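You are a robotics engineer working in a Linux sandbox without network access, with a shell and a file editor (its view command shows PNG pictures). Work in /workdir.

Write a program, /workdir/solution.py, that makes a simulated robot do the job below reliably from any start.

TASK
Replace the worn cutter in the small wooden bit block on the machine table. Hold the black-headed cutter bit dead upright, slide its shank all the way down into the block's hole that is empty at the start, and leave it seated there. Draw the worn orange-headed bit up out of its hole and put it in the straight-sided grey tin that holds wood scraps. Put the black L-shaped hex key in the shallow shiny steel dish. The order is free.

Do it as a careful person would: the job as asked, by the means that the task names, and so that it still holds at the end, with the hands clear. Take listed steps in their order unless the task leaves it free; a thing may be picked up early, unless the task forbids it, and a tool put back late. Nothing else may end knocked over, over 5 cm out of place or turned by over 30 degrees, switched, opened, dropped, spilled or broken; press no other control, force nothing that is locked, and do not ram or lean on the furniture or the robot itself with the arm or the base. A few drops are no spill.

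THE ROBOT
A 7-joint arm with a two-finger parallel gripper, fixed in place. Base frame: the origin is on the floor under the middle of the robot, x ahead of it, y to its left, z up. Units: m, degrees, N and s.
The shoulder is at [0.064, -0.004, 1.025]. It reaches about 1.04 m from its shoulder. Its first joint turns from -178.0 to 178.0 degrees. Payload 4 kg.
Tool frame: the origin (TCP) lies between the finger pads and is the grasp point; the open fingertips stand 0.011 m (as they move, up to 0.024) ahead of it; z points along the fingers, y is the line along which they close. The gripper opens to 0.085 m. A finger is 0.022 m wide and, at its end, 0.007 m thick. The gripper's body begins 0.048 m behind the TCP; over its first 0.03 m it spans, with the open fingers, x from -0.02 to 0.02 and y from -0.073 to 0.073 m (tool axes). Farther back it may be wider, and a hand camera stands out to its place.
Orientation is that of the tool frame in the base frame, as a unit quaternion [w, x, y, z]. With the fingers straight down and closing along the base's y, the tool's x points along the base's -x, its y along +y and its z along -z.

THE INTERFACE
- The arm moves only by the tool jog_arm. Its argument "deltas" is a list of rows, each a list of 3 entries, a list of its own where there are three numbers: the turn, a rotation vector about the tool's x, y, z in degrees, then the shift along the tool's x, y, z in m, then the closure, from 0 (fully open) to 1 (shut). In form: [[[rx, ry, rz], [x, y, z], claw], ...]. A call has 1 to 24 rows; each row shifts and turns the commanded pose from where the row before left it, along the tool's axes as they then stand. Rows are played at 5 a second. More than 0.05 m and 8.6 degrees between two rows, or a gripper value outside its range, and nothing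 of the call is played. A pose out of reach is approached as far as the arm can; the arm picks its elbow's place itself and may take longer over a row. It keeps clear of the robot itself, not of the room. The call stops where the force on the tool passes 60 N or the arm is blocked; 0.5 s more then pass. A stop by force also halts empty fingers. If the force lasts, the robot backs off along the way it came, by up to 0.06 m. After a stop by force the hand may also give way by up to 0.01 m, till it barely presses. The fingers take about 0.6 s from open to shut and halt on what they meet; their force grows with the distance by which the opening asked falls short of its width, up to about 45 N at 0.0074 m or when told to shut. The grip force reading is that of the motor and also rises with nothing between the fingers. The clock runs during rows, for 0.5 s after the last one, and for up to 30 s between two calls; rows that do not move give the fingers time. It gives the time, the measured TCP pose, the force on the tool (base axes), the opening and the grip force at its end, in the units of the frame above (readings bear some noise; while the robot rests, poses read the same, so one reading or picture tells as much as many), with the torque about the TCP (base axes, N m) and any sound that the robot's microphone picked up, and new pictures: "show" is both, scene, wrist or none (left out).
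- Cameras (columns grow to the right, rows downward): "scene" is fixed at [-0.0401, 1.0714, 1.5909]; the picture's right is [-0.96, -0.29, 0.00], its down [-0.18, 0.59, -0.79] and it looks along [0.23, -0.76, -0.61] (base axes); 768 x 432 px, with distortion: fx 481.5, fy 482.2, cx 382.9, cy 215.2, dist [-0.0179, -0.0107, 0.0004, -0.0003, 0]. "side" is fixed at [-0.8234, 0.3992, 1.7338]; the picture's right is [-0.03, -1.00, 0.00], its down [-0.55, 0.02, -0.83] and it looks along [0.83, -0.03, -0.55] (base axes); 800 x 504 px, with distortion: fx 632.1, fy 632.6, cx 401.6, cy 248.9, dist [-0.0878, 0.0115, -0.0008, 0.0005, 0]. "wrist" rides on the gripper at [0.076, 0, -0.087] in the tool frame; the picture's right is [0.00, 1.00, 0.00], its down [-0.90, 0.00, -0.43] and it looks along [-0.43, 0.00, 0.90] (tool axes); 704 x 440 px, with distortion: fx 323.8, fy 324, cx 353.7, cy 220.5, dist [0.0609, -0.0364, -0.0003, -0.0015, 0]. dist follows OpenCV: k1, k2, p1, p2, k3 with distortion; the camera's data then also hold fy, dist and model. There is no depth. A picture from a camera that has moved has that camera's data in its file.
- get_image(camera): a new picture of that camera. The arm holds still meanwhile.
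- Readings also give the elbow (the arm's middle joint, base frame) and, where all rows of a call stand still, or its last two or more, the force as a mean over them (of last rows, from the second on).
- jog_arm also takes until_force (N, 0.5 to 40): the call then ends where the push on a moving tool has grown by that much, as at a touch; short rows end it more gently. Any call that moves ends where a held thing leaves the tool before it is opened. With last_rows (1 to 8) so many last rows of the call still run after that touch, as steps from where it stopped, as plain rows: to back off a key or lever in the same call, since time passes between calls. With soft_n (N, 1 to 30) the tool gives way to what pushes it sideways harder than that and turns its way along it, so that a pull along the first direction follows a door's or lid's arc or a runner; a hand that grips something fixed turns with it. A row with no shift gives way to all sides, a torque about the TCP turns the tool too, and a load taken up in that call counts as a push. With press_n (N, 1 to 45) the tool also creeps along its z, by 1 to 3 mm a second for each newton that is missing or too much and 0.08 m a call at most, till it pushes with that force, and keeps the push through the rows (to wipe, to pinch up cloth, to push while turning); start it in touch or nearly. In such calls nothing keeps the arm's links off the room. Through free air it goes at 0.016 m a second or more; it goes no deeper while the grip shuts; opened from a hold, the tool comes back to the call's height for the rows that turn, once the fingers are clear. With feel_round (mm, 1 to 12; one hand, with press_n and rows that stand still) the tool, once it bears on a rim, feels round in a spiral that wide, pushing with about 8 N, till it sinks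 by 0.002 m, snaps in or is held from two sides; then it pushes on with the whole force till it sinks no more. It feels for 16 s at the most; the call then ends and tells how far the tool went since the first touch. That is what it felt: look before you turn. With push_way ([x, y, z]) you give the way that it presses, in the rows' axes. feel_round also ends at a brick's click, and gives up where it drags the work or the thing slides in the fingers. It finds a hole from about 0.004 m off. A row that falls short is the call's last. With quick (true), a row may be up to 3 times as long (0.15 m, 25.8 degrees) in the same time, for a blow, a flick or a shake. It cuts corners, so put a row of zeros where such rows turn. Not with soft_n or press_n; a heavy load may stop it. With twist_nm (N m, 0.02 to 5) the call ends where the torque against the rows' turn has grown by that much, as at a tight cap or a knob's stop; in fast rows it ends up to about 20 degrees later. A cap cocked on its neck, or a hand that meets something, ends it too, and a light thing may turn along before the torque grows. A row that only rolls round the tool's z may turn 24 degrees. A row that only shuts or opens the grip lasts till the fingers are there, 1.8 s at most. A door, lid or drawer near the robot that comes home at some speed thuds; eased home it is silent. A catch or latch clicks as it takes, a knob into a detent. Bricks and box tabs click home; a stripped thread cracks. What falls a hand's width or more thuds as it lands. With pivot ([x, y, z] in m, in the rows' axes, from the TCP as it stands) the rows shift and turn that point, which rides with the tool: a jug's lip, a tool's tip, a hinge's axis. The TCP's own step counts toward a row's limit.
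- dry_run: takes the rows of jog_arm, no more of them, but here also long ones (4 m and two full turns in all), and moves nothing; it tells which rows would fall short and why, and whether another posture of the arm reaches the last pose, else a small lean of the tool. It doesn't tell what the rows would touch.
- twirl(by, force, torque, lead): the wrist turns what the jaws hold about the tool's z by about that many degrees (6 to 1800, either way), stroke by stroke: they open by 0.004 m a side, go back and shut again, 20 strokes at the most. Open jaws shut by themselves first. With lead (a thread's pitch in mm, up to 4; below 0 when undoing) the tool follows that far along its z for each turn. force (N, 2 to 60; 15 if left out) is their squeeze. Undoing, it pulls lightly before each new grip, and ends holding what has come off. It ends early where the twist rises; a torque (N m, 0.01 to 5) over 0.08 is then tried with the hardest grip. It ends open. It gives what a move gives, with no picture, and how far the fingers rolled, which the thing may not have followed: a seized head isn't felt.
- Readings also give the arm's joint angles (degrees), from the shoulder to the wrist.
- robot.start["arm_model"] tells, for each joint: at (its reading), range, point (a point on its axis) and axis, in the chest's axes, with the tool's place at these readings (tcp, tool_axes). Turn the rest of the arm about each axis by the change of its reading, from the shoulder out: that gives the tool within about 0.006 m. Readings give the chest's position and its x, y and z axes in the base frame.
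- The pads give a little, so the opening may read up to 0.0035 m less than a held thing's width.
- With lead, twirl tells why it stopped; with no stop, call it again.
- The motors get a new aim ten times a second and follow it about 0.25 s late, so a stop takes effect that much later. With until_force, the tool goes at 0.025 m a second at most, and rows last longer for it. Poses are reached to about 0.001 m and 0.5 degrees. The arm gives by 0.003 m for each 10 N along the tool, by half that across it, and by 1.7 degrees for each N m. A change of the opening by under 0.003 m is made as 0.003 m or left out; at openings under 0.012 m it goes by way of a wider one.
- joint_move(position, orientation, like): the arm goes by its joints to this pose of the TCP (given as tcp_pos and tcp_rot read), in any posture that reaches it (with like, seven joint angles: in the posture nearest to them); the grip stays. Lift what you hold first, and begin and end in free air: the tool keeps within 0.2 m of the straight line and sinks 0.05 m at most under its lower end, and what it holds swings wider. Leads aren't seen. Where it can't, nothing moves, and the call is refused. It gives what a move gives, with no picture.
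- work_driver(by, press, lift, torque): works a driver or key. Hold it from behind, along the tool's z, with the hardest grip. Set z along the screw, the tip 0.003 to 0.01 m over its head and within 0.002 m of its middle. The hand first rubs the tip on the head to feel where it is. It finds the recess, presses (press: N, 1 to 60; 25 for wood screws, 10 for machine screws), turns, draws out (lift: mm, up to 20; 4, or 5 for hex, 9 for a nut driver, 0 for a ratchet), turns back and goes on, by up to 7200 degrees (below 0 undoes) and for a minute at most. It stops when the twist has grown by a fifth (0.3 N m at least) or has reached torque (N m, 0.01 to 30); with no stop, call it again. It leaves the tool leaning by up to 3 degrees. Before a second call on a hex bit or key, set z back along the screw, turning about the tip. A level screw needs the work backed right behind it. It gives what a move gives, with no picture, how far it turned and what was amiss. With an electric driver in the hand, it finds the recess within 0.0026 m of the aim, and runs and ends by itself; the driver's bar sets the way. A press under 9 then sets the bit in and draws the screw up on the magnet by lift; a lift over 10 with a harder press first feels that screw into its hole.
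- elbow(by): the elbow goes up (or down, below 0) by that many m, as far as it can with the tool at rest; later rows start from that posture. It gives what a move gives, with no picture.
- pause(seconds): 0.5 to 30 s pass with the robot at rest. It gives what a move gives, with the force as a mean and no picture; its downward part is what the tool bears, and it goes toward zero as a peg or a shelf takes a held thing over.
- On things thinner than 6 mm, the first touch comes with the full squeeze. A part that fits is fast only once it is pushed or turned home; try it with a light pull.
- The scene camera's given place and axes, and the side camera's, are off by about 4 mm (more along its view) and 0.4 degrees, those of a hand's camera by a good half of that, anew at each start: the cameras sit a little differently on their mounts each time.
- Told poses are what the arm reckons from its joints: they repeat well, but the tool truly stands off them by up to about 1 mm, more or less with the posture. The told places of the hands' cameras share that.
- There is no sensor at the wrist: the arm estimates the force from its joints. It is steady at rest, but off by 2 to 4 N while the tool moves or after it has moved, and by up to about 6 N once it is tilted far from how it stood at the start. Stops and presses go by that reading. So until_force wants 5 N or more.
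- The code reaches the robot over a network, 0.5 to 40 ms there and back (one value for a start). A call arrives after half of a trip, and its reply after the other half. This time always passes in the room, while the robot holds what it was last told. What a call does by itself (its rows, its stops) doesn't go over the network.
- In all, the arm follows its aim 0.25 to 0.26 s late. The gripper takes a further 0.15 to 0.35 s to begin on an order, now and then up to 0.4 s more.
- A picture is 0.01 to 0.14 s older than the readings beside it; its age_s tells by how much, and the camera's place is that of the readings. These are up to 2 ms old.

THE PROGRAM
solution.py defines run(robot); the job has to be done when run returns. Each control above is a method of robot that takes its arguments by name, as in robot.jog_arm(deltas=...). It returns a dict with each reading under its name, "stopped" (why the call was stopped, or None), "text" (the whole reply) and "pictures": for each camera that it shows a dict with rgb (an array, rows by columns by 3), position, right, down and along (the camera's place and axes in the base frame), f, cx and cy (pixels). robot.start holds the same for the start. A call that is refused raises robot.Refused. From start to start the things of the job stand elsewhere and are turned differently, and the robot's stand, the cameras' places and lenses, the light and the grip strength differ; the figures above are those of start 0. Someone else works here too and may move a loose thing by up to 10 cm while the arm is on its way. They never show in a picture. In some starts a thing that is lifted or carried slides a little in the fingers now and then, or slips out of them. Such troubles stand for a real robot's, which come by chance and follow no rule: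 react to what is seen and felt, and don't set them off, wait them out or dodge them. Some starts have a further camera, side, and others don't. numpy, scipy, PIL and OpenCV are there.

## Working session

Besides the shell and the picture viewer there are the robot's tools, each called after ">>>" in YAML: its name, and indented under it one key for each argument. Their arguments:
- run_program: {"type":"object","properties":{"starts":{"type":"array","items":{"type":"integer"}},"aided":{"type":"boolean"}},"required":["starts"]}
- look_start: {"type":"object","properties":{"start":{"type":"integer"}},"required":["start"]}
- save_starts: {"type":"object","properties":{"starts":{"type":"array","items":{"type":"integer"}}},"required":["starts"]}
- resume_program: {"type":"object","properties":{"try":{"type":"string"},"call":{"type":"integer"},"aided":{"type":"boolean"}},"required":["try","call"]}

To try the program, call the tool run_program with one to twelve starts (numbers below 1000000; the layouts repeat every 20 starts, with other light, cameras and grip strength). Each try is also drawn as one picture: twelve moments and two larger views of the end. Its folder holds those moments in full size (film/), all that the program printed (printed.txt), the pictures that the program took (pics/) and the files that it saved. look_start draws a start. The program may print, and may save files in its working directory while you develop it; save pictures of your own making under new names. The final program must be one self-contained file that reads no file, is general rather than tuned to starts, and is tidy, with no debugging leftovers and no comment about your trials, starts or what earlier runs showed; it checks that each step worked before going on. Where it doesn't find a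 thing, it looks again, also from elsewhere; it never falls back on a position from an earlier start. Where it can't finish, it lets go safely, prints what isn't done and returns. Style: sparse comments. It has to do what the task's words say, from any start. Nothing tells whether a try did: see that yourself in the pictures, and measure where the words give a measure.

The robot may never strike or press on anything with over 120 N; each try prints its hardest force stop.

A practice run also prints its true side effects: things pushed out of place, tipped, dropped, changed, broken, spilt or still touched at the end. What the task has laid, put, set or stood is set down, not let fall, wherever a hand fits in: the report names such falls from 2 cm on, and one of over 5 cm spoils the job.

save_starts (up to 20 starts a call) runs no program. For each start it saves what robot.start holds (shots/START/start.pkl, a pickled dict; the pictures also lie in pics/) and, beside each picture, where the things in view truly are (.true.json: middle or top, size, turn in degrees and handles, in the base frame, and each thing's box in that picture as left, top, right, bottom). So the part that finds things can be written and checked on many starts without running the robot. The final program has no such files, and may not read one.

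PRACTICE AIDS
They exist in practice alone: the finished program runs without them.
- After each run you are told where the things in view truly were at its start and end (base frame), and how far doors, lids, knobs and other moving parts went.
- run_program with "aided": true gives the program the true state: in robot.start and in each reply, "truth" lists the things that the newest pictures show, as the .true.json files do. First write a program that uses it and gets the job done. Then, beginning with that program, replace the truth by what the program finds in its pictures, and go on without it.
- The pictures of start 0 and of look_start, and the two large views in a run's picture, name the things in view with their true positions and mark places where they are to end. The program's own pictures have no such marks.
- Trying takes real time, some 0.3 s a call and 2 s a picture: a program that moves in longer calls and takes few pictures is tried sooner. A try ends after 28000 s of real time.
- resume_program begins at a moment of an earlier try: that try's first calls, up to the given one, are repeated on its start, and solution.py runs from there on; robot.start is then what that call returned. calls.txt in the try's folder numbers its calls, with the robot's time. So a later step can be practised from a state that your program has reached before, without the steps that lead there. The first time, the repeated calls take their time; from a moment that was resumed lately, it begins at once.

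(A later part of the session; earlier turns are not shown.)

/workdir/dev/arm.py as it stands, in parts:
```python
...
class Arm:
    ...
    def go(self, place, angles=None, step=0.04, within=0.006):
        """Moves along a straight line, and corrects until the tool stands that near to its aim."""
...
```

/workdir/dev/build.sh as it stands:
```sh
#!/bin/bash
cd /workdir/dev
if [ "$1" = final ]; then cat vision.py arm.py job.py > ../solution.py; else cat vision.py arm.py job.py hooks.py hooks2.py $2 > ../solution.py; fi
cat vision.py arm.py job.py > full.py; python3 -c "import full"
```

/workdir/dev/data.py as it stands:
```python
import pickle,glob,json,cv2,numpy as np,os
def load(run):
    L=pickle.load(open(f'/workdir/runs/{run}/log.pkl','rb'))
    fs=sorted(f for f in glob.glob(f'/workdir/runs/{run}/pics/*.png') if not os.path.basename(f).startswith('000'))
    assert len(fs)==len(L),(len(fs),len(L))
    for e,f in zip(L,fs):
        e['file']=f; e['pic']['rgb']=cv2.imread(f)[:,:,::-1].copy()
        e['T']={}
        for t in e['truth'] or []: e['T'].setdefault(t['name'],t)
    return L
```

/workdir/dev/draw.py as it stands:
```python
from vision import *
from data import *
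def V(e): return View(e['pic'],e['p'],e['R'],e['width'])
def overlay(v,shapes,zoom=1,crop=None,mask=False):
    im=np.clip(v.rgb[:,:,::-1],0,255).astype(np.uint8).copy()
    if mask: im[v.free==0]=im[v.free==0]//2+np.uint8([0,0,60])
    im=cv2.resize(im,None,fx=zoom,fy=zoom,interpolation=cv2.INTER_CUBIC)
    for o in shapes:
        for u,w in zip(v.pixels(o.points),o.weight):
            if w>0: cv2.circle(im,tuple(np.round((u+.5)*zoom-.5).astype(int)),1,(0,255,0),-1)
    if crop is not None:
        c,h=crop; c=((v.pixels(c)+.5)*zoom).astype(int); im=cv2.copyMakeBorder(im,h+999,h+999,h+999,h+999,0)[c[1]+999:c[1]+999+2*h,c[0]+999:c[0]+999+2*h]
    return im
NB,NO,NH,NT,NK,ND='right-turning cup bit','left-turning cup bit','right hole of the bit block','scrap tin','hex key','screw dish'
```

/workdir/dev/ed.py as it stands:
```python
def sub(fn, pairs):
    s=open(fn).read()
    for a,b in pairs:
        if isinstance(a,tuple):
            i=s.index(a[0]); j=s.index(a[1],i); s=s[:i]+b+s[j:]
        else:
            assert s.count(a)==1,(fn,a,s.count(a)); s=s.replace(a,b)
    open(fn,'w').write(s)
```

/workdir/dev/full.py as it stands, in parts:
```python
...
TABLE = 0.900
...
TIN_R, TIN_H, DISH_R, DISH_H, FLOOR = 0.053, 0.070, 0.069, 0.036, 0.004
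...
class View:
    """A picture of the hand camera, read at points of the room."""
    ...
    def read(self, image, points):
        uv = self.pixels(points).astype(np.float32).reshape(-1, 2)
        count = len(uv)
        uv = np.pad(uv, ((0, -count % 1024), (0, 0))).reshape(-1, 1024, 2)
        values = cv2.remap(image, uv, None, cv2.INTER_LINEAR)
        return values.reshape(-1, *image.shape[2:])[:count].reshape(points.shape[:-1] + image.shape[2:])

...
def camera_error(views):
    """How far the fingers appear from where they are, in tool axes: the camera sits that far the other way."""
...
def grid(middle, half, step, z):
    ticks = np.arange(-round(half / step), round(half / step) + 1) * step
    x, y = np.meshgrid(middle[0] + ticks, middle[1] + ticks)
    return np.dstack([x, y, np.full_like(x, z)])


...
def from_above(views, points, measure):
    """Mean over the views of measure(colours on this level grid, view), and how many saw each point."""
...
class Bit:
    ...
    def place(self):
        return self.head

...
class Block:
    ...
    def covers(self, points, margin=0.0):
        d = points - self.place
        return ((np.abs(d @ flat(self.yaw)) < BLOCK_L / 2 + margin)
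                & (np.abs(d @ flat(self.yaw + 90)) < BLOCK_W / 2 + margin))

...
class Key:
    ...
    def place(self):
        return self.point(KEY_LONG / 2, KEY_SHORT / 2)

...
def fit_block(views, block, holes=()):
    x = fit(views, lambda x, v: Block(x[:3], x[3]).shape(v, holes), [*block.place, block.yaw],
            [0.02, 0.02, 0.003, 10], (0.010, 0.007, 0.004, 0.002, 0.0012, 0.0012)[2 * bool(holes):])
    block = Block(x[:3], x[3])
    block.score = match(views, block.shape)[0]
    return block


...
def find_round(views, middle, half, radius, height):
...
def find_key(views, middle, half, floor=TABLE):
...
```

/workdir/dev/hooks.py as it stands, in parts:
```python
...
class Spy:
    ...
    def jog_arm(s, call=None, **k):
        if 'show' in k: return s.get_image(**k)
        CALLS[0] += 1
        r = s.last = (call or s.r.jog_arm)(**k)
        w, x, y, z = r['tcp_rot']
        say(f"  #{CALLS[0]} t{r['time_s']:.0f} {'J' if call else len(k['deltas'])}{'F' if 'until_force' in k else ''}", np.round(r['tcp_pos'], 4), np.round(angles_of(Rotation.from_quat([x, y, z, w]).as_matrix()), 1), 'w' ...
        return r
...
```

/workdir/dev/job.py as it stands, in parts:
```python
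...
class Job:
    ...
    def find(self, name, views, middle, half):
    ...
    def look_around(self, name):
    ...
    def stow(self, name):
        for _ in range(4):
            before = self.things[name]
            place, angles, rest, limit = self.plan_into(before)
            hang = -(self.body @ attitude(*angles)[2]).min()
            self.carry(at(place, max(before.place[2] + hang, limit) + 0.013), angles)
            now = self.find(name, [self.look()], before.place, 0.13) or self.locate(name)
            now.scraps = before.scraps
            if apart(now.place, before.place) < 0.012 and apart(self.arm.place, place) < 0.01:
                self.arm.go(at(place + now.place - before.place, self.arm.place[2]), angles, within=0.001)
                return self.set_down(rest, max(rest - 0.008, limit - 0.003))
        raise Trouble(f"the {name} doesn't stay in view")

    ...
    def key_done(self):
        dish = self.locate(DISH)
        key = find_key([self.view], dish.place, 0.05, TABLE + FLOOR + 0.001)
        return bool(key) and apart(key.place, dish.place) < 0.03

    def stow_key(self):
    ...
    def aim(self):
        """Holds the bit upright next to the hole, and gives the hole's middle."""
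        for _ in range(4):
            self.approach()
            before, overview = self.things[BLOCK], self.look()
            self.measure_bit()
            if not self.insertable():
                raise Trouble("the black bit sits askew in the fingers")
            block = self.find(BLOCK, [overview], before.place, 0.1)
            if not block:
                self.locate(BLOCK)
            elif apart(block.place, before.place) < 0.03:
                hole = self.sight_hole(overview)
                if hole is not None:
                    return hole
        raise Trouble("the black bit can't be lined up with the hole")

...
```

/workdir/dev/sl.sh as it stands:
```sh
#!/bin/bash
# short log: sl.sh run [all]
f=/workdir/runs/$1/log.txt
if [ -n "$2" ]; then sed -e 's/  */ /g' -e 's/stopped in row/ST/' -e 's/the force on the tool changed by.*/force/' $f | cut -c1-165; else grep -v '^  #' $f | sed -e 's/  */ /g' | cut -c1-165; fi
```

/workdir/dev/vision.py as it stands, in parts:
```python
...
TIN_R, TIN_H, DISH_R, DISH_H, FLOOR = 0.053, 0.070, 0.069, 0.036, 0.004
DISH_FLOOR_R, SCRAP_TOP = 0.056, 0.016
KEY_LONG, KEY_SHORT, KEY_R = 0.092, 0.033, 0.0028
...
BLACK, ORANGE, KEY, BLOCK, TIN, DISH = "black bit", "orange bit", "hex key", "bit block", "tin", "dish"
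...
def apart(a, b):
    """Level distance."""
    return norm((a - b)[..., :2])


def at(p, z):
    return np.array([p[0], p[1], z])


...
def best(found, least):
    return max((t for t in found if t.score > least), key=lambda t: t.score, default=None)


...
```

```bash
cd /workdir/dev && ./sl.sh 016_start3 | grep -A14 'pick (black' | head -24
```

```text
pick (black bit) -> None 0.9s
 truth right-turning cup bit [0.351, 0.2, 0.977] -150.0 1
measure_bit () -> Bit[0.3514 0.1998 0.9992] h69 t1.0 s0.72 3.3s
 in tool [-0.3 -0.4 9. ] [-0.6 -0.3] tip [ 0.2 -0.6 57.5]
find (bit block) -> Block[0.3667 0.2508 0.9308] y-89.9 s0.84 0.0s
 truth right-turning cup bit [0.356, 0.202, 0.964] -150.0 1
sight_hole (.) -> [0.3665 0.2108 0.9309] 0.1s
 in tool [-1.7 -0.3 10.8] [-1.2 -0.3] tip [-0.7 -0.6 59.3]
aim () -> [0.3665 0.2108 0.9309] 3.7s
 tip-hole [0.4 0.2 5. ]
 tip-hole [ 0.3 -0.1 2.2]
 tip-hole [ 0.1 -0.5 -8.5]
 tip-hole [ -0.2 -0.6 -25.9]
push_in ([0.3665 0.2108 0.9309]) -> True 0.0s
seat_new_bit () -> None 4.5s
```

>>> run_program:
  starts: [5,7,8,11,14,15]
  aided: true

```text
start 5: the program ran to its end; ended at 266 s after 130 calls; force stops 0; side effects: none; picture: runs/017_start5/film.png
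truly, at the start (base frame, m): right-turning cup bit middle [0.507, 0.176, 0.927], turned -56.0 degrees; right hole of the bit block top [0.422, 0.31, 0.906], turned -90.0 degrees; left-turning cup bit middle [0.422, 0.39, 0.933], turned -90.0 degrees; scrap tin middle [0.395, 0.529, 0.935], turned 81.0 degrees; hex key middle [0.387, 0.175, 0.902], turned 65.0 degrees; screw dish middle [0.448, -0.149, 0.918], turned -7.0 degrees; bit block middle [0.422, 0.35, 0.916], turned -90.0 degrees; scrap block middle [0.387, 0.506, 0.91], turned -15.0 degrees; scrap block middle [0.395, 0.529, 0.91], turned -7.0 degrees; scrap block middle [0.403, 0.552, 0.91], turned 1.0 degrees
truly, at the end (base frame, m): right-turning cup bit middle [0.422, 0.309, 0.933], turned -76.0 degrees; right hole of the bit block top [0.422, 0.31, 0.906], turned -90.0 degrees; left-turning cup bit middle [0.401, 0.528, 0.922], turned -123.0 degrees; scrap tin middle [0.395, 0.529, 0.935], turned 81.0 degrees; hex key middle [0.443, -0.141, 0.907], turned 22.0 degrees; screw dish middle [0.448, -0.149, 0.918], turned -7.0 degrees; hinge arm middle [0.599, -0.111, 0.94], turned to -0.0 degrees (shut 0.0, open 100.0); hinge arm middle [0.599, -0.029, 0.94], turned to -0.0 degrees (shut 0.0, open 100.0); cup hinge middle [0.617, -0.112, 0.91], turned -93.0 degrees; cup hinge middle [0.617, -0.028, 0.91], turned -88.0 degrees; hinge arm middle [0.677, -0.112, 0.94], turned to -0.0 degrees (shut 0.0, open 100.0); hinge arm middle [0.677, -0.029, 0.94], turned to -0.0 degrees (shut 0.0, open 100.0); cup hinge middle [0.695, -0.112, 0.91], turned -90.0 degrees; cup hinge middle [0.695, -0.028, 0.91], turned -86.0 degrees; hinge tray middle [0.707, -0.07, 0.914], turned -90.0 degrees; hinge arm middle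 [0.755, -0.113, 0.94], turned to -0.0 degrees (shut 0.0, open 100.0)
truly, parts that move: hinge arm turns from 0 (shut) to 100 (open) degrees: -0 at the start, -0 to -0 on the way, -0 at the end; hinge arm turns from 0 (shut) to 100 (open) degrees: -0 at the start, -0 to -0 on the way, -0 at the end; hinge arm turns from 0 (shut) to 100 (open) degrees: -0 at the start, -0 to -0 on the way, -0 at the end; hinge arm turns from 0 (shut) to 100 (open) degrees: -0 at the start, -0 to -0 on the way, -0 at the end; hinge arm turns from 0 (shut) to 100 (open) degrees: -0 at the start, -0 to -0 on the way, -0 at the end; hinge arm turns from 0 (shut) to 100 (open) degrees: -0 at the start, -0 to -0 on the way, -0 at the end; drill head slides from 0 (shut) to 192 (open) mm: -0 at the start, -0 to -0 on the way, -0 at the end; hinge arm turns from 0 (shut) to 100 (open) degrees: -0 at the start, -0 to -0 on the way, -0 at the end
trouble: stopped in row 4: the held thing left the tool; the commanded pose is 
trouble: the black bit slipped out of the fingers
trouble: stopped in row 6: the held thing left the tool; the commanded pose is 
Done: the new bit is seated, the worn bit is in the tin and the hex key is in the dish.

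start 7: the program ran to its end; ended at 205 s after 109 calls; force stops 0; side effects: none; picture: runs/017_start7/film.png
truly, at the start (base frame, m): right-turning cup bit middle [0.334, 0.27, 0.927], turned -138.0 degrees; right hole of the bit block top [0.232, 0.433, 0.906], turned -45.0 degrees; left-turning cup bit middle [0.175, 0.489, 0.933], turned -45.0 degrees; scrap tin middle [0.124, 0.596, 0.935], turned -53.0 degrees; hex key middle [0.339, 0.39, 0.902], turned -77.0 degrees; screw dish middle [0.498, 0.13, 0.918], turned -145.0 degrees; bit block middle [0.204, 0.461, 0.916], turned -45.0 degrees; scrap block middle [0.135, 0.574, 0.91], turned -133.0 degrees; scrap block middle [0.124, 0.596, 0.91], turned -141.0 degrees; scrap block middle [0.113, 0.618, 0.91], turned -149.0 degrees
truly, at the end (base frame, m): right-turning cup bit middle [0.232, 0.433, 0.933], turned -118.0 degrees; right hole of the bit block top [0.232, 0.433, 0.906], turned -45.0 degrees; left-turning cup bit middle [0.129, 0.602, 0.924], turned -61.0 degrees; scrap tin middle [0.124, 0.596, 0.935], turned -53.0 degrees; hex key middle [0.496, 0.133, 0.906], turned -165.0 degrees; screw dish middle [0.498, 0.13, 0.918], turned -145.0 degrees; hinge arm middle [0.655, 0.26, 0.94], turned to -0.0 degrees (shut 0.0, open 100.0); hinge arm middle [0.596, 0.318, 0.94], turned to -0.0 degrees (shut 0.0, open 100.0); cup hinge middle [0.668, 0.272, 0.91], turned -48.0 degrees; cup hinge middle [0.609, 0.332, 0.91], turned -43.0 degrees; hinge arm middle [0.71, 0.314, 0.94], turned to -0.0 degrees (shut 0.0, open 100.0); hinge arm middle [0.652, 0.373, 0.94], turned to -0.0 degrees (shut 0.0, open 100.0); drill bit middle [0.775, -0.074, 1.119], turned to 0.0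 degrees (shut 0.0, open 360.0); cup hinge middle [0.723, 0.327, 0.91], turned -45.0 degrees; cup hinge middle [0.664, 0.387, 0.91], turned -41.0 degrees; hinge tray middle [0.702, 0.366, 0.914], turned -45.0 degrees
truly, parts that move: hinge arm turns from 0 (shut) to 100 (open) degrees: -0 at the start, -0 to -0 on the way, -0 at the end; hinge arm turns from 0 (shut) to 100 (open) degrees: -0 at the start, -0 to -0 on the way, -0 at the end; hinge arm turns from 0 (shut) to 100 (open) degrees: -0 at the start, -0 to -0 on the way, -0 at the end; hinge arm turns from 0 (shut) to 100 (open) degrees: -0 at the start, -0 to -0 on the way, -0 at the end; drill head slides from 0 (shut) to 192 (open) mm: -0 at the start, -0 to -0 on the way, -0 at the end; drill bit turns from 0 (shut) to 360 (open) degrees: 0 at the start, 0 to 0 on the way, 0 at the end; hinge arm turns from 0 (shut) to 100 (open) degrees: -0 at the start, -0 to -0 on the way, -0 at the end; air valve lever turns from 0 (shut) to 90 (open) degrees: 90 at the start, 90 to 90 on the way, 90 at the end
Done: the new bit is seated, the worn bit is in the tin and the hex key is in the dish.

start 8: the program ran to its end; ended at 249 s after 122 calls; force stops 0; side effects: none; picture: runs/017_start8/film.png
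truly, at the start (base frame, m): right-turning cup bit middle [0.389, 0.448, 0.927], turned 30.0 degrees; right hole of the bit block top [0.199, 0.496, 0.906], turned -45.0 degrees; left-turning cup bit middle [0.143, 0.553, 0.933], turned -45.0 degrees; scrap tin middle [0.088, 0.668, 0.935], turned -59.0 degrees; hex key middle [0.322, 0.408, 0.902], turned -49.0 degrees; screw dish middle [0.518, 0.241, 0.918], turned 108.0 degrees; hinge arm middle [0.564, 0.382, 0.94], turned to -0.0 degrees (shut 0.0, open 100.0); hinge arm middle [0.622, 0.324, 0.94], turned to -0.0 degrees (shut 0.0, open 100.0); cup hinge middle [0.576, 0.395, 0.91], turned -43.0 degrees; cup hinge middle [0.636, 0.336, 0.91], turned -48.0 degrees; hinge arm middle [0.619, 0.437, 0.94], turned to -0.0 degrees (shut 0.0, open 100.0); hinge arm middle [0.678, 0.378, 0.94], turned to -0.0 degrees (shut 0.0, open 100.0); cup hinge middle [0.631, 0.451, 0.91], turned -41.0 degrees
truly, at the end (base frame, m): right-turning cup bit middle [0.2, 0.496, 0.933], turned -105.0 degrees; right hole of the bit block top [0.199, 0.496, 0.906], turned -45.0 degrees; left-turning cup bit middle [0.081, 0.661, 0.921], turned -56.0 degrees; scrap tin middle [0.088, 0.668, 0.935], turned -59.0 degrees; hex key middle [0.517, 0.236, 0.906], turned -146.0 degrees; screw dish middle [0.518, 0.24, 0.918], turned 108.0 degrees; hinge arm middle [0.622, 0.324, 0.94], turned to -0.0 degrees (shut 0.0, open 100.0); hinge arm middle [0.564, 0.382, 0.94], turned to -0.0 degrees (shut 0.0, open 100.0); cup hinge middle [0.636, 0.336, 0.91], turned -48.0 degrees; cup hinge middle [0.576, 0.395, 0.91], turned -43.0 degrees; hinge arm middle [0.678, 0.378, 0.94], turned to -0.0 degrees (shut 0.0, open 100.0); hinge arm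 middle [0.619, 0.437, 0.94], turned to -0.0 degrees (shut 0.0, open 100.0); cup hinge middle [0.691, 0.391, 0.91], turned -45.0 degrees; cup hinge middle [0.631, 0.451, 0.91], turned -41.0 degrees; hinge tray middle [0.669, 0.429, 0.914], turned -45.0 degrees; hinge arm middle [0.734, 0.433, 0.94], turned to -0.0 degrees (shut 0.0, open 100.0)
truly, parts that move: hinge arm turns from 0 (shut) to 100 (open) degrees: -0 at the start, -0 to -0 on the way, -0 at the end; hinge arm turns from 0 (shut) to 100 (open) degrees: -0 at the start, -0 to -0 on the way, -0 at the end; hinge arm turns from 0 (shut) to 100 (open) degrees: -0 at the start, -0 to -0 on the way, -0 at the end; hinge arm turns from 0 (shut) to 100 (open) degrees: -0 at the start, -0 to -0 on the way, -0 at the end; drill head slides from 0 (shut) to 192 (open) mm: -0 at the start, -0 to -0 on the way, -0 at the end; hinge arm turns from 0 (shut) to 100 (open) degrees: -0 at the start, -0 to -0 on the way, -0 at the end; hinge arm turns from 0 (shut) to 100 (open) degrees: -0 at the start, -0 to -0 on the way, -0 at the end; hinge arm turns from 0 (shut) to 100 (open) degrees: -0 at the start, -0 to -0 on the way, -0 at the end
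trouble: the black bit isn't where it was
trouble: the hex key slipped out of the fingers
Done: the new bit is seated, the worn bit is in the tin and the hex key is in the dish.

start 11: the program ran to its end; ended at 208 s after 110 calls; force stops 0; side effects: none; picture: runs/017_start11/film.png
truly, at the start (base frame, m): right-turning cup bit middle [0.377, 0.422, 0.927], turned -24.0 degrees; right hole of the bit block top [0.237, 0.428, 0.906], turned -45.0 degrees; left-turning cup bit middle [0.18, 0.484, 0.933], turned -45.0 degrees; scrap tin middle [0.053, 0.691, 0.935], turned 10.0 degrees; hex key middle [0.358, 0.278, 0.902], turned -52.0 degrees; screw dish middle [0.504, 0.186, 0.918], turned -144.0 degrees; bit block middle [0.208, 0.456, 0.916], turned -45.0 degrees; hinge arm middle [0.601, 0.314, 0.94], turned to -0.0 degrees (shut 0.0, open 100.0); cup hinge middle [0.614, 0.327, 0.91], turned -43.0 degrees; bored door panel middle [0.481, 0.566, 0.909], turned -44.0 degrees
truly, at the end (base frame, m): right-turning cup bit middle [0.237, 0.428, 0.933], turned -4.0 degrees; right hole of the bit block top [0.237, 0.428, 0.906], turned -45.0 degrees; left-turning cup bit middle [0.05, 0.691, 0.921], turned -17.0 degrees; scrap tin middle [0.053, 0.691, 0.935], turned 10.0 degrees; hex key middle [0.504, 0.189, 0.906], turned -150.0 degrees; screw dish middle [0.504, 0.186, 0.918], turned -144.0 degrees; hinge arm middle [0.601, 0.314, 0.94], turned to -0.0 degrees (shut 0.0, open 100.0); hinge arm middle [0.659, 0.255, 0.94], turned to -0.0 degrees (shut 0.0, open 100.0); cup hinge middle [0.614, 0.327, 0.91], turned -43.0 degrees; cup hinge middle [0.673, 0.268, 0.91], turned -48.0 degrees; hinge arm middle [0.657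, 0.368, 0.94], turned to -0.0 degrees (shut 0.0, open 100.0); hinge arm middle [0.715, 0.31, 0.94], turned to -0.0 degrees (shut 0.0, open 100.0); cup hinge middle [0.669, 0.382, 0.91], turned -41.0 degrees; cup hinge middle [0.728, 0.323, 0.91], turned -45.0 degrees; hinge tray middle [0.707, 0.361, 0.914], turned -45.0 degrees; hinge arm middle [0.711, 0.425, 0.94], turned to -0.0 degrees (shut 0.0, open 100.0)
truly, parts that move: hinge arm turns from 0 (shut) to 100 (open) degrees: -0 at the start, -0 to -0 on the way, -0 at the end; hinge arm turns from 0 (shut) to 100 (open) degrees: -0 at the start, -0 to -0 on the way, -0 at the end; hinge arm turns from 0 (shut) to 100 (open) degrees: -0 at the start, -0 to -0 on the way, -0 at the end; hinge arm turns from 0 (shut) to 100 (open) degrees: -0 at the start, -0 to -0 on the way, -0 at the end; drill head slides from 0 (shut) to 192 (open) mm: -0 at the start, -0 to -0 on the way, -0 at the end; hinge arm turns from 0 (shut) to 100 (open) degrees: -0 at the start, -0 to -0 on the way, -0 at the end; air valve lever turns from 0 (shut) to 90 (open) degrees: 90 at the start, 90 to 90 on the way, 90 at the end; mains switch turns from 0 (shut) to 90 (open) degrees: 90 at the start, 90 to 90 on the way, 90 at the end
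Done: the new bit is seated, the worn bit is in the tin and the hex key is in the dish.

start 14: the program ran to its end; ended at 760 s after 356 calls; force stops 1, the hardest at 60 N; side effects: none; picture: runs/017_start14/film.png
truly, at the start (base frame, m): right-turning cup bit middle [0.355, 0.062, 0.927], turned 147.0 degrees; right hole of the bit block top [0.356, 0.21, 0.906], turned -90.0 degrees; left-turning cup bit middle [0.356, 0.29, 0.933], turned -90.0 degrees; scrap tin middle [0.388, 0.468, 0.935], turned -101.0 degrees; hex key middle [0.382, -0.056, 0.902], turned -23.0 degrees; screw dish middle [0.382, -0.246, 0.918], turned 108.0 degrees; bit block middle [0.356, 0.25, 0.916], turned -90.0 degrees; hinge arm middle [0.533, -0.129, 0.94], turned to -0.0 degrees (shut 0.0, open 100.0); bored door panel middle [0.626, 0.135, 0.909], turned -89.0 degrees
truly, at the end (base frame, m): right-turning cup bit middle [0.355, 0.209, 0.933], turned 9.0 degrees; right hole of the bit block top [0.356, 0.21, 0.906], turned -90.0 degrees; left-turning cup bit middle [0.397, 0.464, 0.921], turned -112.0 degrees; scrap tin middle [0.388, 0.468, 0.935], turned -101.0 degrees; hex key middle [0.392, -0.239, 0.906], turned -47.0 degrees; screw dish middle [0.387, -0.243, 0.918], turned 106.0 degrees; hinge arm middle [0.533, -0.211, 0.94], turned to -0.0 degrees (shut 0.0, open 100.0); hinge arm middle [0.533, -0.129, 0.94], turned to -0.0 degrees (shut 0.0, open 100.0); cup hinge middle [0.551, -0.212, 0.91], turned -93.0 degrees; cup hinge middle [0.551, -0.128, 0.91], turned -88.0 degrees; hinge arm middle [0.611, -0.212, 0.94], turned to -0.0 degrees (shut 0.0, open 100.0); hinge arm middle [0.611, -0.129, 0.94], turned to -0.0 degrees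 (shut 0.0, open 100.0); cup hinge middle [0.629, -0.212, 0.91], turned -90.0 degrees; cup hinge middle [0.629, -0.128, 0.91], turned -86.0 degrees; hinge tray middle [0.641, -0.17, 0.914], turned -90.0 degrees; hinge arm middle [0.689, -0.213, 0.94], turned to -0.0 degrees (shut 0.0, open 100.0)
truly, parts that move: hinge arm turns from 0 (shut) to 100 (open) degrees: -0 at the start, -0 to -0 on the way, -0 at the end; hinge arm turns from 0 (shut) to 100 (open) degrees: -0 at the start, -0 to -0 on the way, -0 at the end; hinge arm turns from 0 (shut) to 100 (open) degrees: -0 at the start, -0 to -0 on the way, -0 at the end; hinge arm turns from 0 (shut) to 100 (open) degrees: -0 at the start, -0 to -0 on the way, -0 at the end; hinge arm turns from 0 (shut) to 100 (open) degrees: -0 at the start, -0 to -0 on the way, -0 at the end; hinge arm turns from 0 (shut) to 100 (open) degrees: -0 at the start, -0 to -0 on the way, -0 at the end; hinge arm turns from 0 (shut) to 100 (open) degrees: -0 at the start, -0 to -0 on the way, -0 at the end; mains switch turns from 0 (shut) to 90 (open) degrees: 90 at the start, 90 to 90 on the way, 90 at the end
trouble: the black bit isn't where it was
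trouble: the black bit can't be lined up with the hole
trouble: the black bit can't be lined up with the hole
trouble: the black bit can't be lined up with the hole
trouble: stopped in row 6: the held thing left the tool; the commanded pose is 
trouble: stopped in row 1: the held thing left the tool; the commanded pose is 
trouble: the hex key slipped out of the fingers
Done: the new bit is seated, the worn bit is in the tin and the hex key is in the dish.

start 15: the program ran to its end; ended at 415 s after 205 calls; force stops 0; side effects: none; picture: runs/017_start15/film.png
truly, at the start (base frame, m): right-turning cup bit middle [0.415, 0.156, 0.927], turned 158.0 degrees; right hole of the bit block top [0.387, 0.26, 0.906], turned -90.0 degrees; left-turning cup bit middle [0.387, 0.34, 0.933], turned -90.0 degrees; scrap tin middle [0.353, 0.572, 0.935], turned 127.0 degrees; hex key middle [0.352, 0.009, 0.902], turned 86.0 degrees; screw dish middle [0.368, -0.186, 0.918], turned 23.0 degrees; hinge arm middle [0.564, -0.079, 0.94], turned to -0.0 degrees (shut 0.0, open 100.0); cup hinge middle [0.582, -0.078, 0.91], turned -88.0 degrees; hinge arm middle [0.564, -0.161, 0.94], turned to -0.0 degrees (shut 0.0, open 100.0); hinge arm middle [0.642, -0.079, 0.94], turned to -0.0 degrees (shut 0.0, open 100.0); bit block middle [0.387, 0.3, 0.916], turned -90.0 degrees; cup hinge middle [0.582, -0.162, 0.91], turned -93.0 degrees; hinge arm middle [0.642, -0.162, 0.94], turned to -0.0 degrees (shut 0.0, open 100.0); cup hinge middle [0.66, -0.078, 0.91], turned -86.0 degrees; bored door panel middle [0.657, 0.185, 0.909], turned -89.0 degrees; hinge tray middle [0.672, -0.12, 0.914], turned -90.0 degrees
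truly, at the end (base frame, m): right-turning cup bit middle [0.387, 0.258, 0.933], turned 54.0 degrees; right hole of the bit block top [0.387, 0.26, 0.906], turned -90.0 degrees; left-turning cup bit middle [0.344, 0.561, 0.915], turned -92.0 degrees; scrap tin middle [0.353, 0.572, 0.935], turned 127.0 degrees; hex key middle [0.366, -0.198, 0.906], turned -29.0 degrees; screw dish middle [0.369, -0.187, 0.918], turned 23.0 degrees; hinge arm middle [0.564, -0.161, 0.94], turned to -0.0 degrees (shut 0.0, open 100.0); hinge arm middle [0.564, -0.079, 0.94], turned to -0.0 degrees (shut 0.0, open 100.0); cup hinge middle [0.582, -0.162, 0.91], turned -93.0 degrees; cup hinge middle [0.582, -0.078, 0.91], turned -88.0 degrees; hinge arm middle [0.642, -0.162, 0.94], turned to -0.0 degrees (shut 0.0, open 100.0); hinge arm middle [0.642, -0.079, 0.94], turned to -0.0 degrees (shut 0.0, open 100.0); cup hinge middle [0.66, -0.162, 0.91], turned -90.0 degrees; cup hinge middle [0.66, -0.078, 0.91], turned -86.0 degrees; hinge tray middle [0.672, -0.12, 0.914], turned -90.0 degrees; hinge arm middle [0.72, -0.163, 0.94], turned to -0.0 degrees (shut 0.0, open 100.0)
truly, parts that move: hinge arm turns from 0 (shut) to 100 (open) degrees: -0 at the start, -0 to -0 on the way, -0 at the end; hinge arm turns from 0 (shut) to 100 (open) degrees: -0 at the start, -0 to -0 on the way, -0 at the end; hinge arm turns from 0 (shut) to 100 (open) degrees: -0 at the start, -0 to -0 on the way, -0 at the end; hinge arm turns from 0 (shut) to 100 (open) degrees: -0 at the start, -0 to -0 on the way, -0 at the end; drill head slides from 0 (shut) to 192 (open) mm: -0 at the start, -0 to -0 on the way, -0 at the end; hinge arm turns from 0 (shut) to 100 (open) degrees: -0 at the start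, -0 to -0 on the way, -0 at the end; hinge arm turns from 0 (shut) to 100 (open) degrees: -0 at the start, -0 to -0 on the way, -0 at the end; air valve lever turns from 0 (shut) to 90 (open) degrees: 90 at the start, 90 to 90 on the way, 90 at the end
trouble: stopped in row 6: the held thing left the tool; the commanded pose is 
trouble: stopped in row 4: the held thing left the tool; the commanded pose is 
trouble: the black bit isn't where it was
rim
rim
trouble: stopped in row 10: the held thing left the tool; the commanded pose is
trouble: the hex key slipped out of the fingers
Done: the new bit is seated, the worn bit is in the tin and the hex key is in the dish.
```

```bash
cd /workdir/dev
./sl.sh 017_start14 | grep -v '^choose\|done' | sed -n '/confirm (black/,$p' | head -24; grep -n -B7 -A3 '60 N' ../runs/017_start14/log.txt | sed 's/  */ /g' | cut -c1-170; echo; ./sl.sh 017_start15 | grep -A40 -m1 measure_bit | grep -v '^find\|^aim'
```

```text
confirm (black bit) -> Bit[ 0.3719 -0.0082 0.9165] h103 t76.6 s0.80 0.1s
pick (black bit) -> None 13.7s
 truth right-turning cup bit [0.399, 0.097, 0.973] -24.0 2
measure_bit () -> Bit[0.3989 0.0967 0.9962] h29 t1.2 s0.77 3.2s
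 in tool [-1.4 1. 8.3] [76.4 1. ] tip [-48.6 1.8 19.7]
find (bit block) -> None 0.1s
 truth right-turning cup bit [0.315, 0.214, 1.061] -72.0 64
find (bit block) -> Block[0.3571 0.2502 0.931 ] y-90.1 s0.71 0.1s
 truth right-turning cup bit [0.397, 0.097, 0.974] -24.0 1
measure_bit () -> Bit[0.3974 0.0972 0.9979] h148 t0.1 s0.79 3.2s
 in tool [-1.1 0.7 8.6] [76.3 1.1] tip [-48.2 1.6 20. ]
find (bit block) -> None 0.0s
 truth right-turning cup bit [0.315, 0.214, 1.06] -72.0 64
find (bit block) -> Block[0.3568 0.2502 0.931 ] y-90.1 s0.72 0.1s
 truth right-turning cup bit [0.397, 0.097, 0.974] -24.0 0
measure_bit () -> Bit[0.3976 0.0968 0.9984] h-38 t0.1 s0.79 3.1s
 in tool [-0.7 0.8 8. ] [76.2 1. ] tip [-47.8 1.6 19.6]
find (bit block) -> None 0.0s
 truth right-turning cup bit [0.314, 0.214, 1.06] -72.0 64
find (bit block) -> Block[0.3571 0.2501 0.9312] y-90.1 s0.72 0.1s
 truth right-turning cup bit [0.398, 0.097, 0.974] -24.0 0
measure_bit () -> Bit[0.3981 0.0968 0.9983] h12 t0.2 s0.78 3.1s
 in tool [-0.6 0.5 7.9] [76.1 0.9] tip [-47.7 1.3 19.6]
find (bit block) -> None 0.0s
531- #341 t732 2 [ 0.3798 -0.2589 0.9723] [-45.2 0.4 -0.3] w 0.0064 j [-37 18 3 99 0 62 -6] F [0.0, -0.9, 0.4] 
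532- #342 look[73] look<stow<g<stow_key 
533- truth hex key [0.383, -0.24, 0.95] -45.0 0
534- truth screw dish [0.386, -0.243, 0.918] 107.0 0
535-find (dish) -> Round[ 0.39 -0.2453 0.9355] s0.48 0.0s
536- #343 t734 2 [ 0.386 -0.2575 0.9721] [-45. -0.2 0.2] w 0.0064 j [-37 19 2 98 -1 63 -6] F [0.1, -0.2, -1.4] 
537- #344 t736 6F [ 0.3861 -0.2576 0.9434] [-45. -0.2 0.2] w 0.0064 j [-37 21 2 101 -1 58 -5] F [-0.4, -0.1, 0.5] 
538: #345 t738 10F [ 0.3866 -0.258 0.9333] [-45. -0.1 0.2] w 0.0 j [-37 22 2 102 -1 57 -5] F [-1.2, 1.2, 3.4] stopped in row 9: the force on the tool passed its limit at 
539- #346 t739 1 [ 0.3867 -0.2581 0.9333] [-45. -0.1 0.2] w 0.0 j [-37 22 2 102 -1 57 -5] F [-0.6, 1.1, 2.0] 
540-TROUBLE in set_down the hex key slipped out of the fingers
541- #347 t740 1 [ 0.3867 -0.258 0.9333] [-45. 0.3 0.2] w 0.0108 j [-37 21 2 102 -1 56 -5] F [-0.1, 0.5, 0.7] 

measure_bit () -> Bit[0.4161 0.1543 0.9988] h-93 t0.9 s0.83 3.1s
 in tool [ 3.4 -0.9 23.9] [76.4 0.2] tip [-43.7 -0.8 35.2]
 truth right-turning cup bit [0.383, 0.274, 0.964] 50.0 0
sight_hole (.) -> [0.3864 0.2593 0.9321] 0.1s
 in tool [ 1.6 -0.9 26.7] [77.3 0.2] tip [-45.7 -0.8 37.3]
 tip-hole [0.4 0.2 6.2]
 tip-hole [-0.4 -0. 1.8]
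 tip-hole [-0. -0.1 -0.1]
push_in ([0.3864 0.2593 0.9321]) -> False 0.0s
 truth right-turning cup bit [0.419, 0.144, 0.976] 50.0 0
measure_bit () -> Bit[0.4188 0.1428 0.9995] h-51 t0.1 s0.82 3.2s
 in tool [ 3. -1. 24.3] [77.3 0.2] tip [-44.3 -0.8 35. ]
 truth right-turning cup bit [0.384, 0.274, 0.964] 50.0 0
sight_hole (.) -> [0.3867 0.2589 0.9323] 0.1s
 in tool [ 1.7 -1. 26.4] [78. 0.2] tip [-45.7 -0.8 36.5]
 tip-hole [ 0.1 -0.3 5.7]
 tip-hole [-0.2 -0. 1.9]
 tip-hole [-0.7 0.2 0.2]
push_in ([0.3867 0.2589 0.9323]) -> False 0.0s
 truth right-turning cup bit [0.42, 0.144, 0.976] 54.0 1
measure_bit () -> Bit[0.419 0.1431 1.0002] h-63 t1.6 s0.80 3.1s
 in tool [ 3.3 -0.7 24.9] [79.8 0.4] tip [-44.4 -0.4 33.5]
 truth right-turning cup bit [0.384, 0.274, 0.964] 54.0 0
sight_hole (.) -> [0.3866 0.2588 0.9325] 0.1s
 in tool [ 1.7 -0.7 27.4] [80.7 0.4] tip [-46.1 -0.4 35.2]
 tip-hole [0. 0.2 5.5]
 tip-hole [0.1 0.4 2.3]
 tip-hole [ 0. -0.5 -8.4]
 tip-hole [ -0.2 -0.3 -26. ]
push_in ([0.3864 0.2596 0.9325]) -> True 0.0s
seat_new_bit () -> None 21.7s
 truth right-turning cup bit [0.387, 0.258, 0.933] 54.0 0
new_bit_done () -> True 0.1s
```

```bash
cd /workdir/dev && sed -n '500,545p' ../runs/017_start14/log.txt | sed 's/  */ /g' | grep -v '^choose' | cut -c1-190 | tail -34 | head -29; grep -i 'force on the tool passed' ../runs/017_start14/calls.txt | cut -c1-400; python3 - <<'E'
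from full import *
from data import *
L=load('017_start14'); i=[k for k,e in enumerate(L) if 'aim' in e['tag']][0]
M=load('017_start15'); j=[k for k,e in enumerate(M) if 'aim' in e['tag']]
cv2.imwrite('m.jpg',np.vstack([np.hstack([L[i]['pic']['rgb'],L[73]['pic']['rgb']]),np.hstack([M[j[0]]['pic']['rgb'],M[j[1]]['pic']['rgb']])])[:,:,::-1])
E
```

```text
 #326 t712 J [ 0.3595 -0.2454 1.0791] [-39. 11.9 0.2] w 0.0179 j [-53 2 -14 99 0 66 0] F [1.2, 0.8, 1.6] 
 #327 look[71] look<look_around<locate<pick<g<stow_key 
find (hex key) -> Key[ 0.3831 -0.2514 0.9069] y151 s0.60 0.3s
 #328 t714 1 [ 0.3597 -0.2452 1.0794] [-39.1 12. 0.1] w 0.0851 j [-53 2 -14 99 0 66 0] F [1.8, 1.3, 1.6] 
 #329 t716 J [ 0.3836 -0.2708 1.0798] [-29.2 -0.1 0.2] w 0.0851 j [-41 15 -1 82 0 82 11] F [0.5, 1.7, -1.0] 
 #330 t718 6 [ 0.3835 -0.2714 0.9627] [-29.8 0.1 -0.4] w 0.0851 j [-40 20 -1 98 1 62 10] F [-0.4, 0.1, 1.9] 
 #331 look[72] look<confirm<g<pick<g<stow_key 
confirm (hex key) -> Key[ 0.3838 -0.2518 0.9088] y150 s0.73 0.1s
 #332 t720 1 [ 0.3836 -0.2714 0.9632] [-29.8 0.2 -0.4] w 0.02 j [-40 20 -1 98 1 62 10] F [-0.4, 0.1, 1.9] 
 #333 t721 2 [ 0.3845 -0.2709 0.9623] [-29.3 -0.2 0.2] w 0.02 j [-41 20 -1 98 0 62 11] F [-0.5, -0.7, 1.6] 
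 #334 t723 7F [ 0.3841 -0.2706 0.9379] [-29.3 -0.3 0.2] w 0.02 j [-41 22 -1 100 0 58 11] F [0.1, 1.0, 0.7] 
 #335 t725 7F [ 0.3846 -0.2709 0.9287] [-29.3 -0.2 0.2] w 0.02 j [-41 23 -1 101 0 56 10] F [-0.4, 2.7, 1.8] stopped in row 7: the force on the tool changed by as much as was aske 
 #336 t725 1 [ 0.3848 -0.271 0.9286] [-29.3 -0.2 0.2] w 0.02 j [-41 23 -1 101 0 56 10] F [-0.5, 2.9, 4.1] 
 #337 t726 1 [ 0.3851 -0.2713 0.929 ] [-29.3 -0.1 0.1] w 0.0064 j [-41 23 -1 101 0 56 10] F [-0.1, 2.3, 5.4] 
 #338 t728 6 [ 0.3846 -0.271 0.9395] [-29.3 -0.2 0.2] w 0.0064 j [-41 22 -1 100 0 58 10] F [1.0, 0.9, -0.7] 
pick (hex key) -> None 0.5s
plan_into (Round[ 0.3839 -0.2467 0.9354] s0.62) -> ([ 0.3798 -0.2587 0. ],(315,0,0),0.9279,0.9279) 0.1s
 #339 t730 6 [ 0.3849 -0.2711 0.9727] [-29.3 -0.2 0.2] w 0.0064 j [-41 20 -1 96 0 64 11] F [0.3, 0.8, -1.6] 
 #340 t732 5 [ 0.3797 -0.2589 0.9732] [-45.2 -0.2 0.2] w 0.0064 j [-37 18 2 99 -1 63 -5] F [0.1, -1.0, 1.2] 
 #341 t732 2 [ 0.3798 -0.2589 0.9723] [-45.2 0.4 -0.3] w 0.0064 j [-37 18 3 99 0 62 -6] F [0.0, -0.9, 0.4] 
 #342 look[73] look<stow<g<stow_key 
 truth hex key [0.383, -0.24, 0.95] -45.0 0
 truth screw dish [0.386, -0.243, 0.918] 107.0 0
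find (dish) -> Round[ 0.39 -0.2453 0.9355] s0.48 0.0s
 #343 t734 2 [ 0.386 -0.2575 0.9721] [-45. -0.2 0.2] w 0.0064 j [-37 19 2 98 -1 63 -6] F [0.1, -0.2, -1.4] 
 #344 t736 6F [ 0.3861 -0.2576 0.9434] [-45. -0.2 0.2] w 0.0064 j [-37 21 2 101 -1 58 -5] F [-0.4, -0.1, 0.5] 
 #345 t738 10F [ 0.3866 -0.258 0.9333] [-45. -0.1 0.2] w 0.0 j [-37 22 2 102 -1 57 -5] F [-1.2, 1.2, 3.4] stopped in row 9: the force on the tool passed its limit at 60 N (the 
 #346 t739 1 [ 0.3867 -0.2581 0.9333] [-45. -0.1 0.2] w 0.0 j [-37 22 2 102 -1 57 -5] F [-0.6, 1.1, 2.0] 
TROUBLE in set_down the hex key slipped out of the fingers
```

View /workdir/dev/m.jpg

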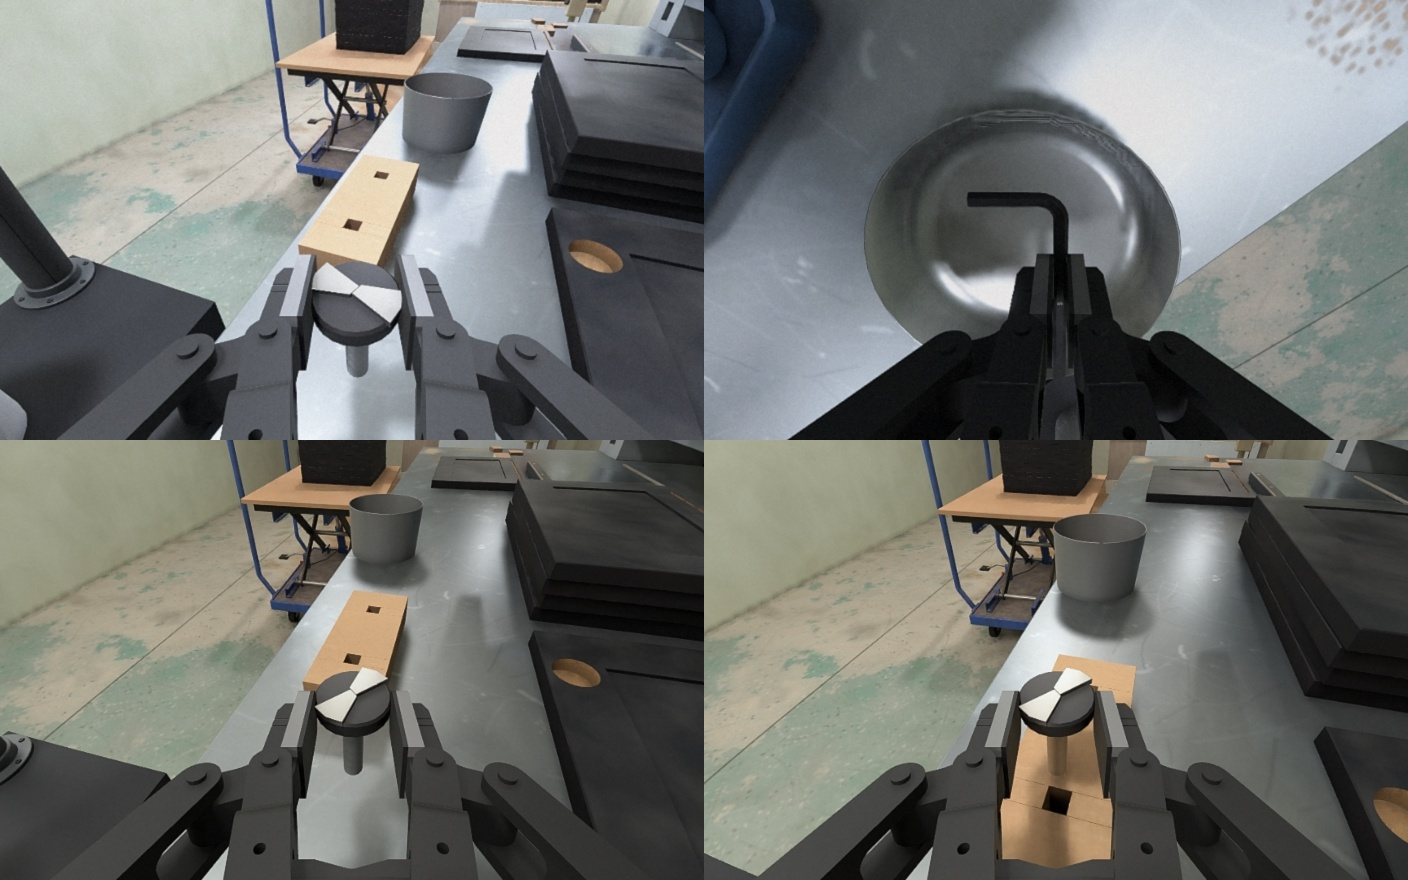

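```bash
cd /workdir/dev && grep -m1 -o 'passed its limit.*' ../runs/017_start14/calls.txt ../runs/017_start14/log.txt | cut -c1-300; ./sl.sh 017_start14 all | grep -B12 'look\[71\]' | cut -c1-140; ./sl.sh 017_start15 all | grep -B14 -m1 'look<aim' | cut -c1-120 | grep -v find; python3 - <<'E'
from full import *
from data import *
from draw import overlay
L=load('017_start14'); i=[k for k,e in enumerate(L) if 'aim' in e['tag']][0]
err=camera_error([View(e['pic'],e['p'],e['R'],e['width']) for e in L[:9]])
V=lambda e: View(e['pic'],e['p'],e['R'],e['width'],err)
v=V(L[i]); b=Block(np.array([0.3571,0.2502,0.931]),-90.1)
print(fit_block([v],b)); pts=grid(b.place,0.16,0.004,0.932); w=from_above([v],pts,woodiness)[0]; print(w[b.covers(pts)].mean(), w[b.covers(pts,0.02)&~b.covers(pts,0.004)].mean(), v.read(v.log,b.place[None]))
v=V(L[70]); d=find_round([v],np.array([0.384,-0.246,0.936]),0.1,DISH_R,DISH_H); print(d, find_key([v],d.place,0.05,TABLE+FLOOR+0.001))
cv2.imwrite('m.jpg',np.hstack([overlay(V(L[k]),[],2,(d.place,220)) for k in (70,71)]))
E
```

```text
../runs/017_start14/log.txt:passed its limit at 60 N (the  
 #320 t703 1 [ 0.3849 -0.2729 0.9293] [-29.9 -0.2 0.4] w 0.0064 j [-40 23 1 101 -1 57 11] F [-1.0, 1.2, 1.8] 
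 #321 t704 1 [ 0.3849 -0.2729 0.9293] [-29.9 -0.2 0.4] w 0.0179 j [-40 23 1 101 -1 57 11] F [-0.7, 1.3, 1.5] 
 #322 t706 7 [ 0.3854 -0.273 0.9591] [-29.9 -0.1 0.4] w 0.0179 j [-40 21 1 98 -1 62 11] F [0.1, 2.1, 1.0] 
set_down (0.9289) -> None 0.0s
stow (dish) -> None 0.2s
 #323 t708 7 [ 0.385 -0.2717 1.0808] [-29.9 -0.1 0.4] w 0.0179 j [-39 16 2 82 -1 83 11] F [0.5, 0.9, -0.1] 
 #324 t710 J [ 0.3555 -0.2249 1.0791] [-37.1 11.9 0.2] w 0.0179 j [-53 0 -15 101 0 66 0] F [2.3, -0.2, 1.5] 
 #325 look[70] look<look_around<locate<key_done<g 
 truth hex key [0.383, -0.254, 0.906] -29.0 0
find (dish) -> Round[ 0.3839 -0.2467 0.9354] s0.62 0.0s
key_done () -> False 0.2s
 #326 t712 J [ 0.3595 -0.2454 1.0791] [-39. 11.9 0.2] w 0.0179 j [-53 2 -14 99 0 66 0] F [1.2, 0.8, 1.6] 
 #327 look[71] look<look_around<locate<pick<g<stow_key 
 #99 t211 6 [0.3407 0.0872 0.9666] [-135.5 -0.2 0.2] w 0.0852 j [ 10 4 -8 118 1 57 -154] F [-1.6, 0.5, -0.2] 
 #100 look[28] look<confirm<g<pick<g<seat_new_bit<g 
confirm (black bit) -> Bit[0.3401 0.0833 0.9159] h43 t75.7 s0.57 0.1s
 #101 t213 1 [0.3408 0.0868 0.9666] [-135.5 -0.2 0.2] w 0.0523 j [ 10 4 -8 118 1 57 -153] F [-1.5, 0.6, 0.0] 
 #102 t214 2 [0.3399 0.0834 0.9656] [-137.3 -0.2 0.2] w 0.0523 j [ 10 4 -7 119 1 57 -155] F [-1.5, 1.5, -0.4] 
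 #103 t216 8F [0.3397 0.0833 0.9381] [-137.3 -0. 0.3] w 0.0523 j [ 10 6 -7 122 1 51 -155] F [-2.2, -1.1, -0.2] 
 #104 t218 5F [0.3404 0.0835 0.9289] [-137.3 -0. 0.3] w 0.0523 j [ 10 8 -7 123 1 50 -155] F [-1.5, -0.4, -1.0] 
 #105 t220 1 [0.3402 0.0842 0.9293] [-137.3 -0. 0.3] w 0.0324 j [ 10 8 -7 123 1 50 -156] F [-1.4, -0.2, -0.6] 
 #106 t221 6 [0.3406 0.0843 0.9418] [-137.3 -0. 0.3] w 0.0324 j [ 10 6 -7 122 1 52 -155] F [-0.7, 0.1, -1.3] 
pick (black bit) -> None 11.6s
 #107 t223 6 [0.3409 0.0841 0.9807] [-137.3 -0. 0.3] w 0.0324 j [ 10 3 -7 117 1 60 -154] F [-1.8, 0.4, -4.4] 
 #108 t228 24 [0.4016 0.1191 0.9945] [42.6 -0. 0.3] w 0.0324 j [ 0 12 -23 104 5 65 18] F [-2.0, -1.8, -1.6] 
 #109 t231 10 [0.4233 0.1316 0.9987] [105.2 0.3 0.1] w 0.0324 j [ -8 17 -36 99 10 67 75] F [-2.6, 0.1, -1.2] 
 #110 t234 13 [0.4232 0.1314 1.0009] [104.9 75.6 0.4] w 0.0324 j [-48 54 -47 101 -33 75 128] F [1.5, -1.8, 0.1] 
 #111 look[29] look<aim<g<seat_new_bit<g 
Block(place=array([0.35602275, 0.25042571, 0.93144308]), yaw=np.float64(-90.13247972966668), score=np.float64(0.5309277963082938))
0.21551695 0.0070516746 [[5.530528  5.4193497 5.249999 ]]
Round(place=array([ 0.38406868, -0.24658632,  0.93574471]), radius=0.069, score=np.float64(0.6224403486284951), scraps=array([], shape=(0, 3), dtype=float64)) Key(corner=array([ 0.4093987 , -0.28499857,  0.9078596 ]), yaw=np.float64(150.44621333082847), hand=np.float64(1.0), score=np.float64(0.4570196475841881))
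```

View /workdir/dev/m.jpg

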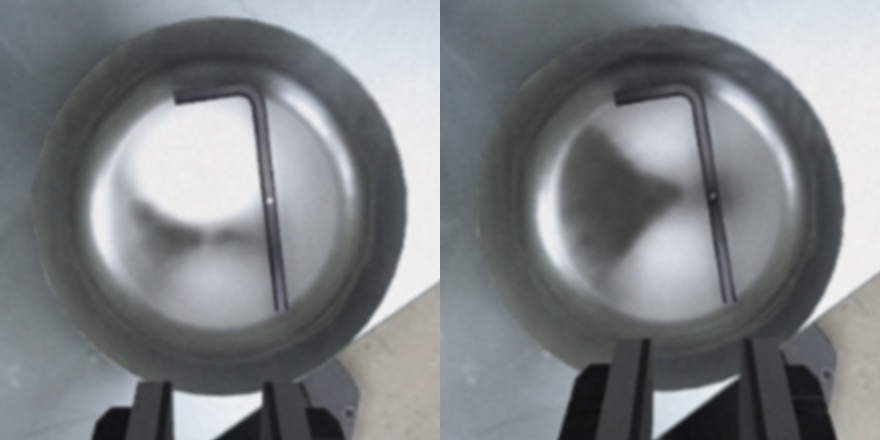

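```bash
cd /workdir/dev && python3 - <<'E'
from ed import sub
sub('job.py',[("""        return bool(key) and apart(key.place, dish.place) < 0.03
""","""        if not key and KEY in self.things and apart(self.things[KEY].place, dish.place) < DISH_R:
            key = self.look_around(KEY)
        return bool(key) and apart(key.place, dish.place) < 0.03
"""),
("block = self.find(BLOCK, [overview], before.place, 0.1)\n","block = self.find(BLOCK, [overview], before.place, 0.1) or best([fit_block([overview], before)], 0.4)\n"),
("self.arm.go(at(place + now.place - before.place, self.arm.place[2]), angles, within=0.001)","self.arm.go(at(place + (now.place - before.place) / 2, self.arm.place[2]), angles, within=0.001)"),
("apart(now.place, before.place) < 0.012 and","apart(now.place, before.place) < 0.008 and"),
])
sub('vision.py',[("DISH_FLOOR_R, SCRAP_TOP = 0.056, 0.016","DISH_FLOOR_R, SCRAP_TOP = 0.054, 0.016")])
sub('hooks.py',[("(r['stopped'] or '')[:70]","(r['stopped'] or '')[:200 if 'limit' in (r['stopped'] or '') else 60]")])
E
./build.sh dev
```

```text
(no output)
```

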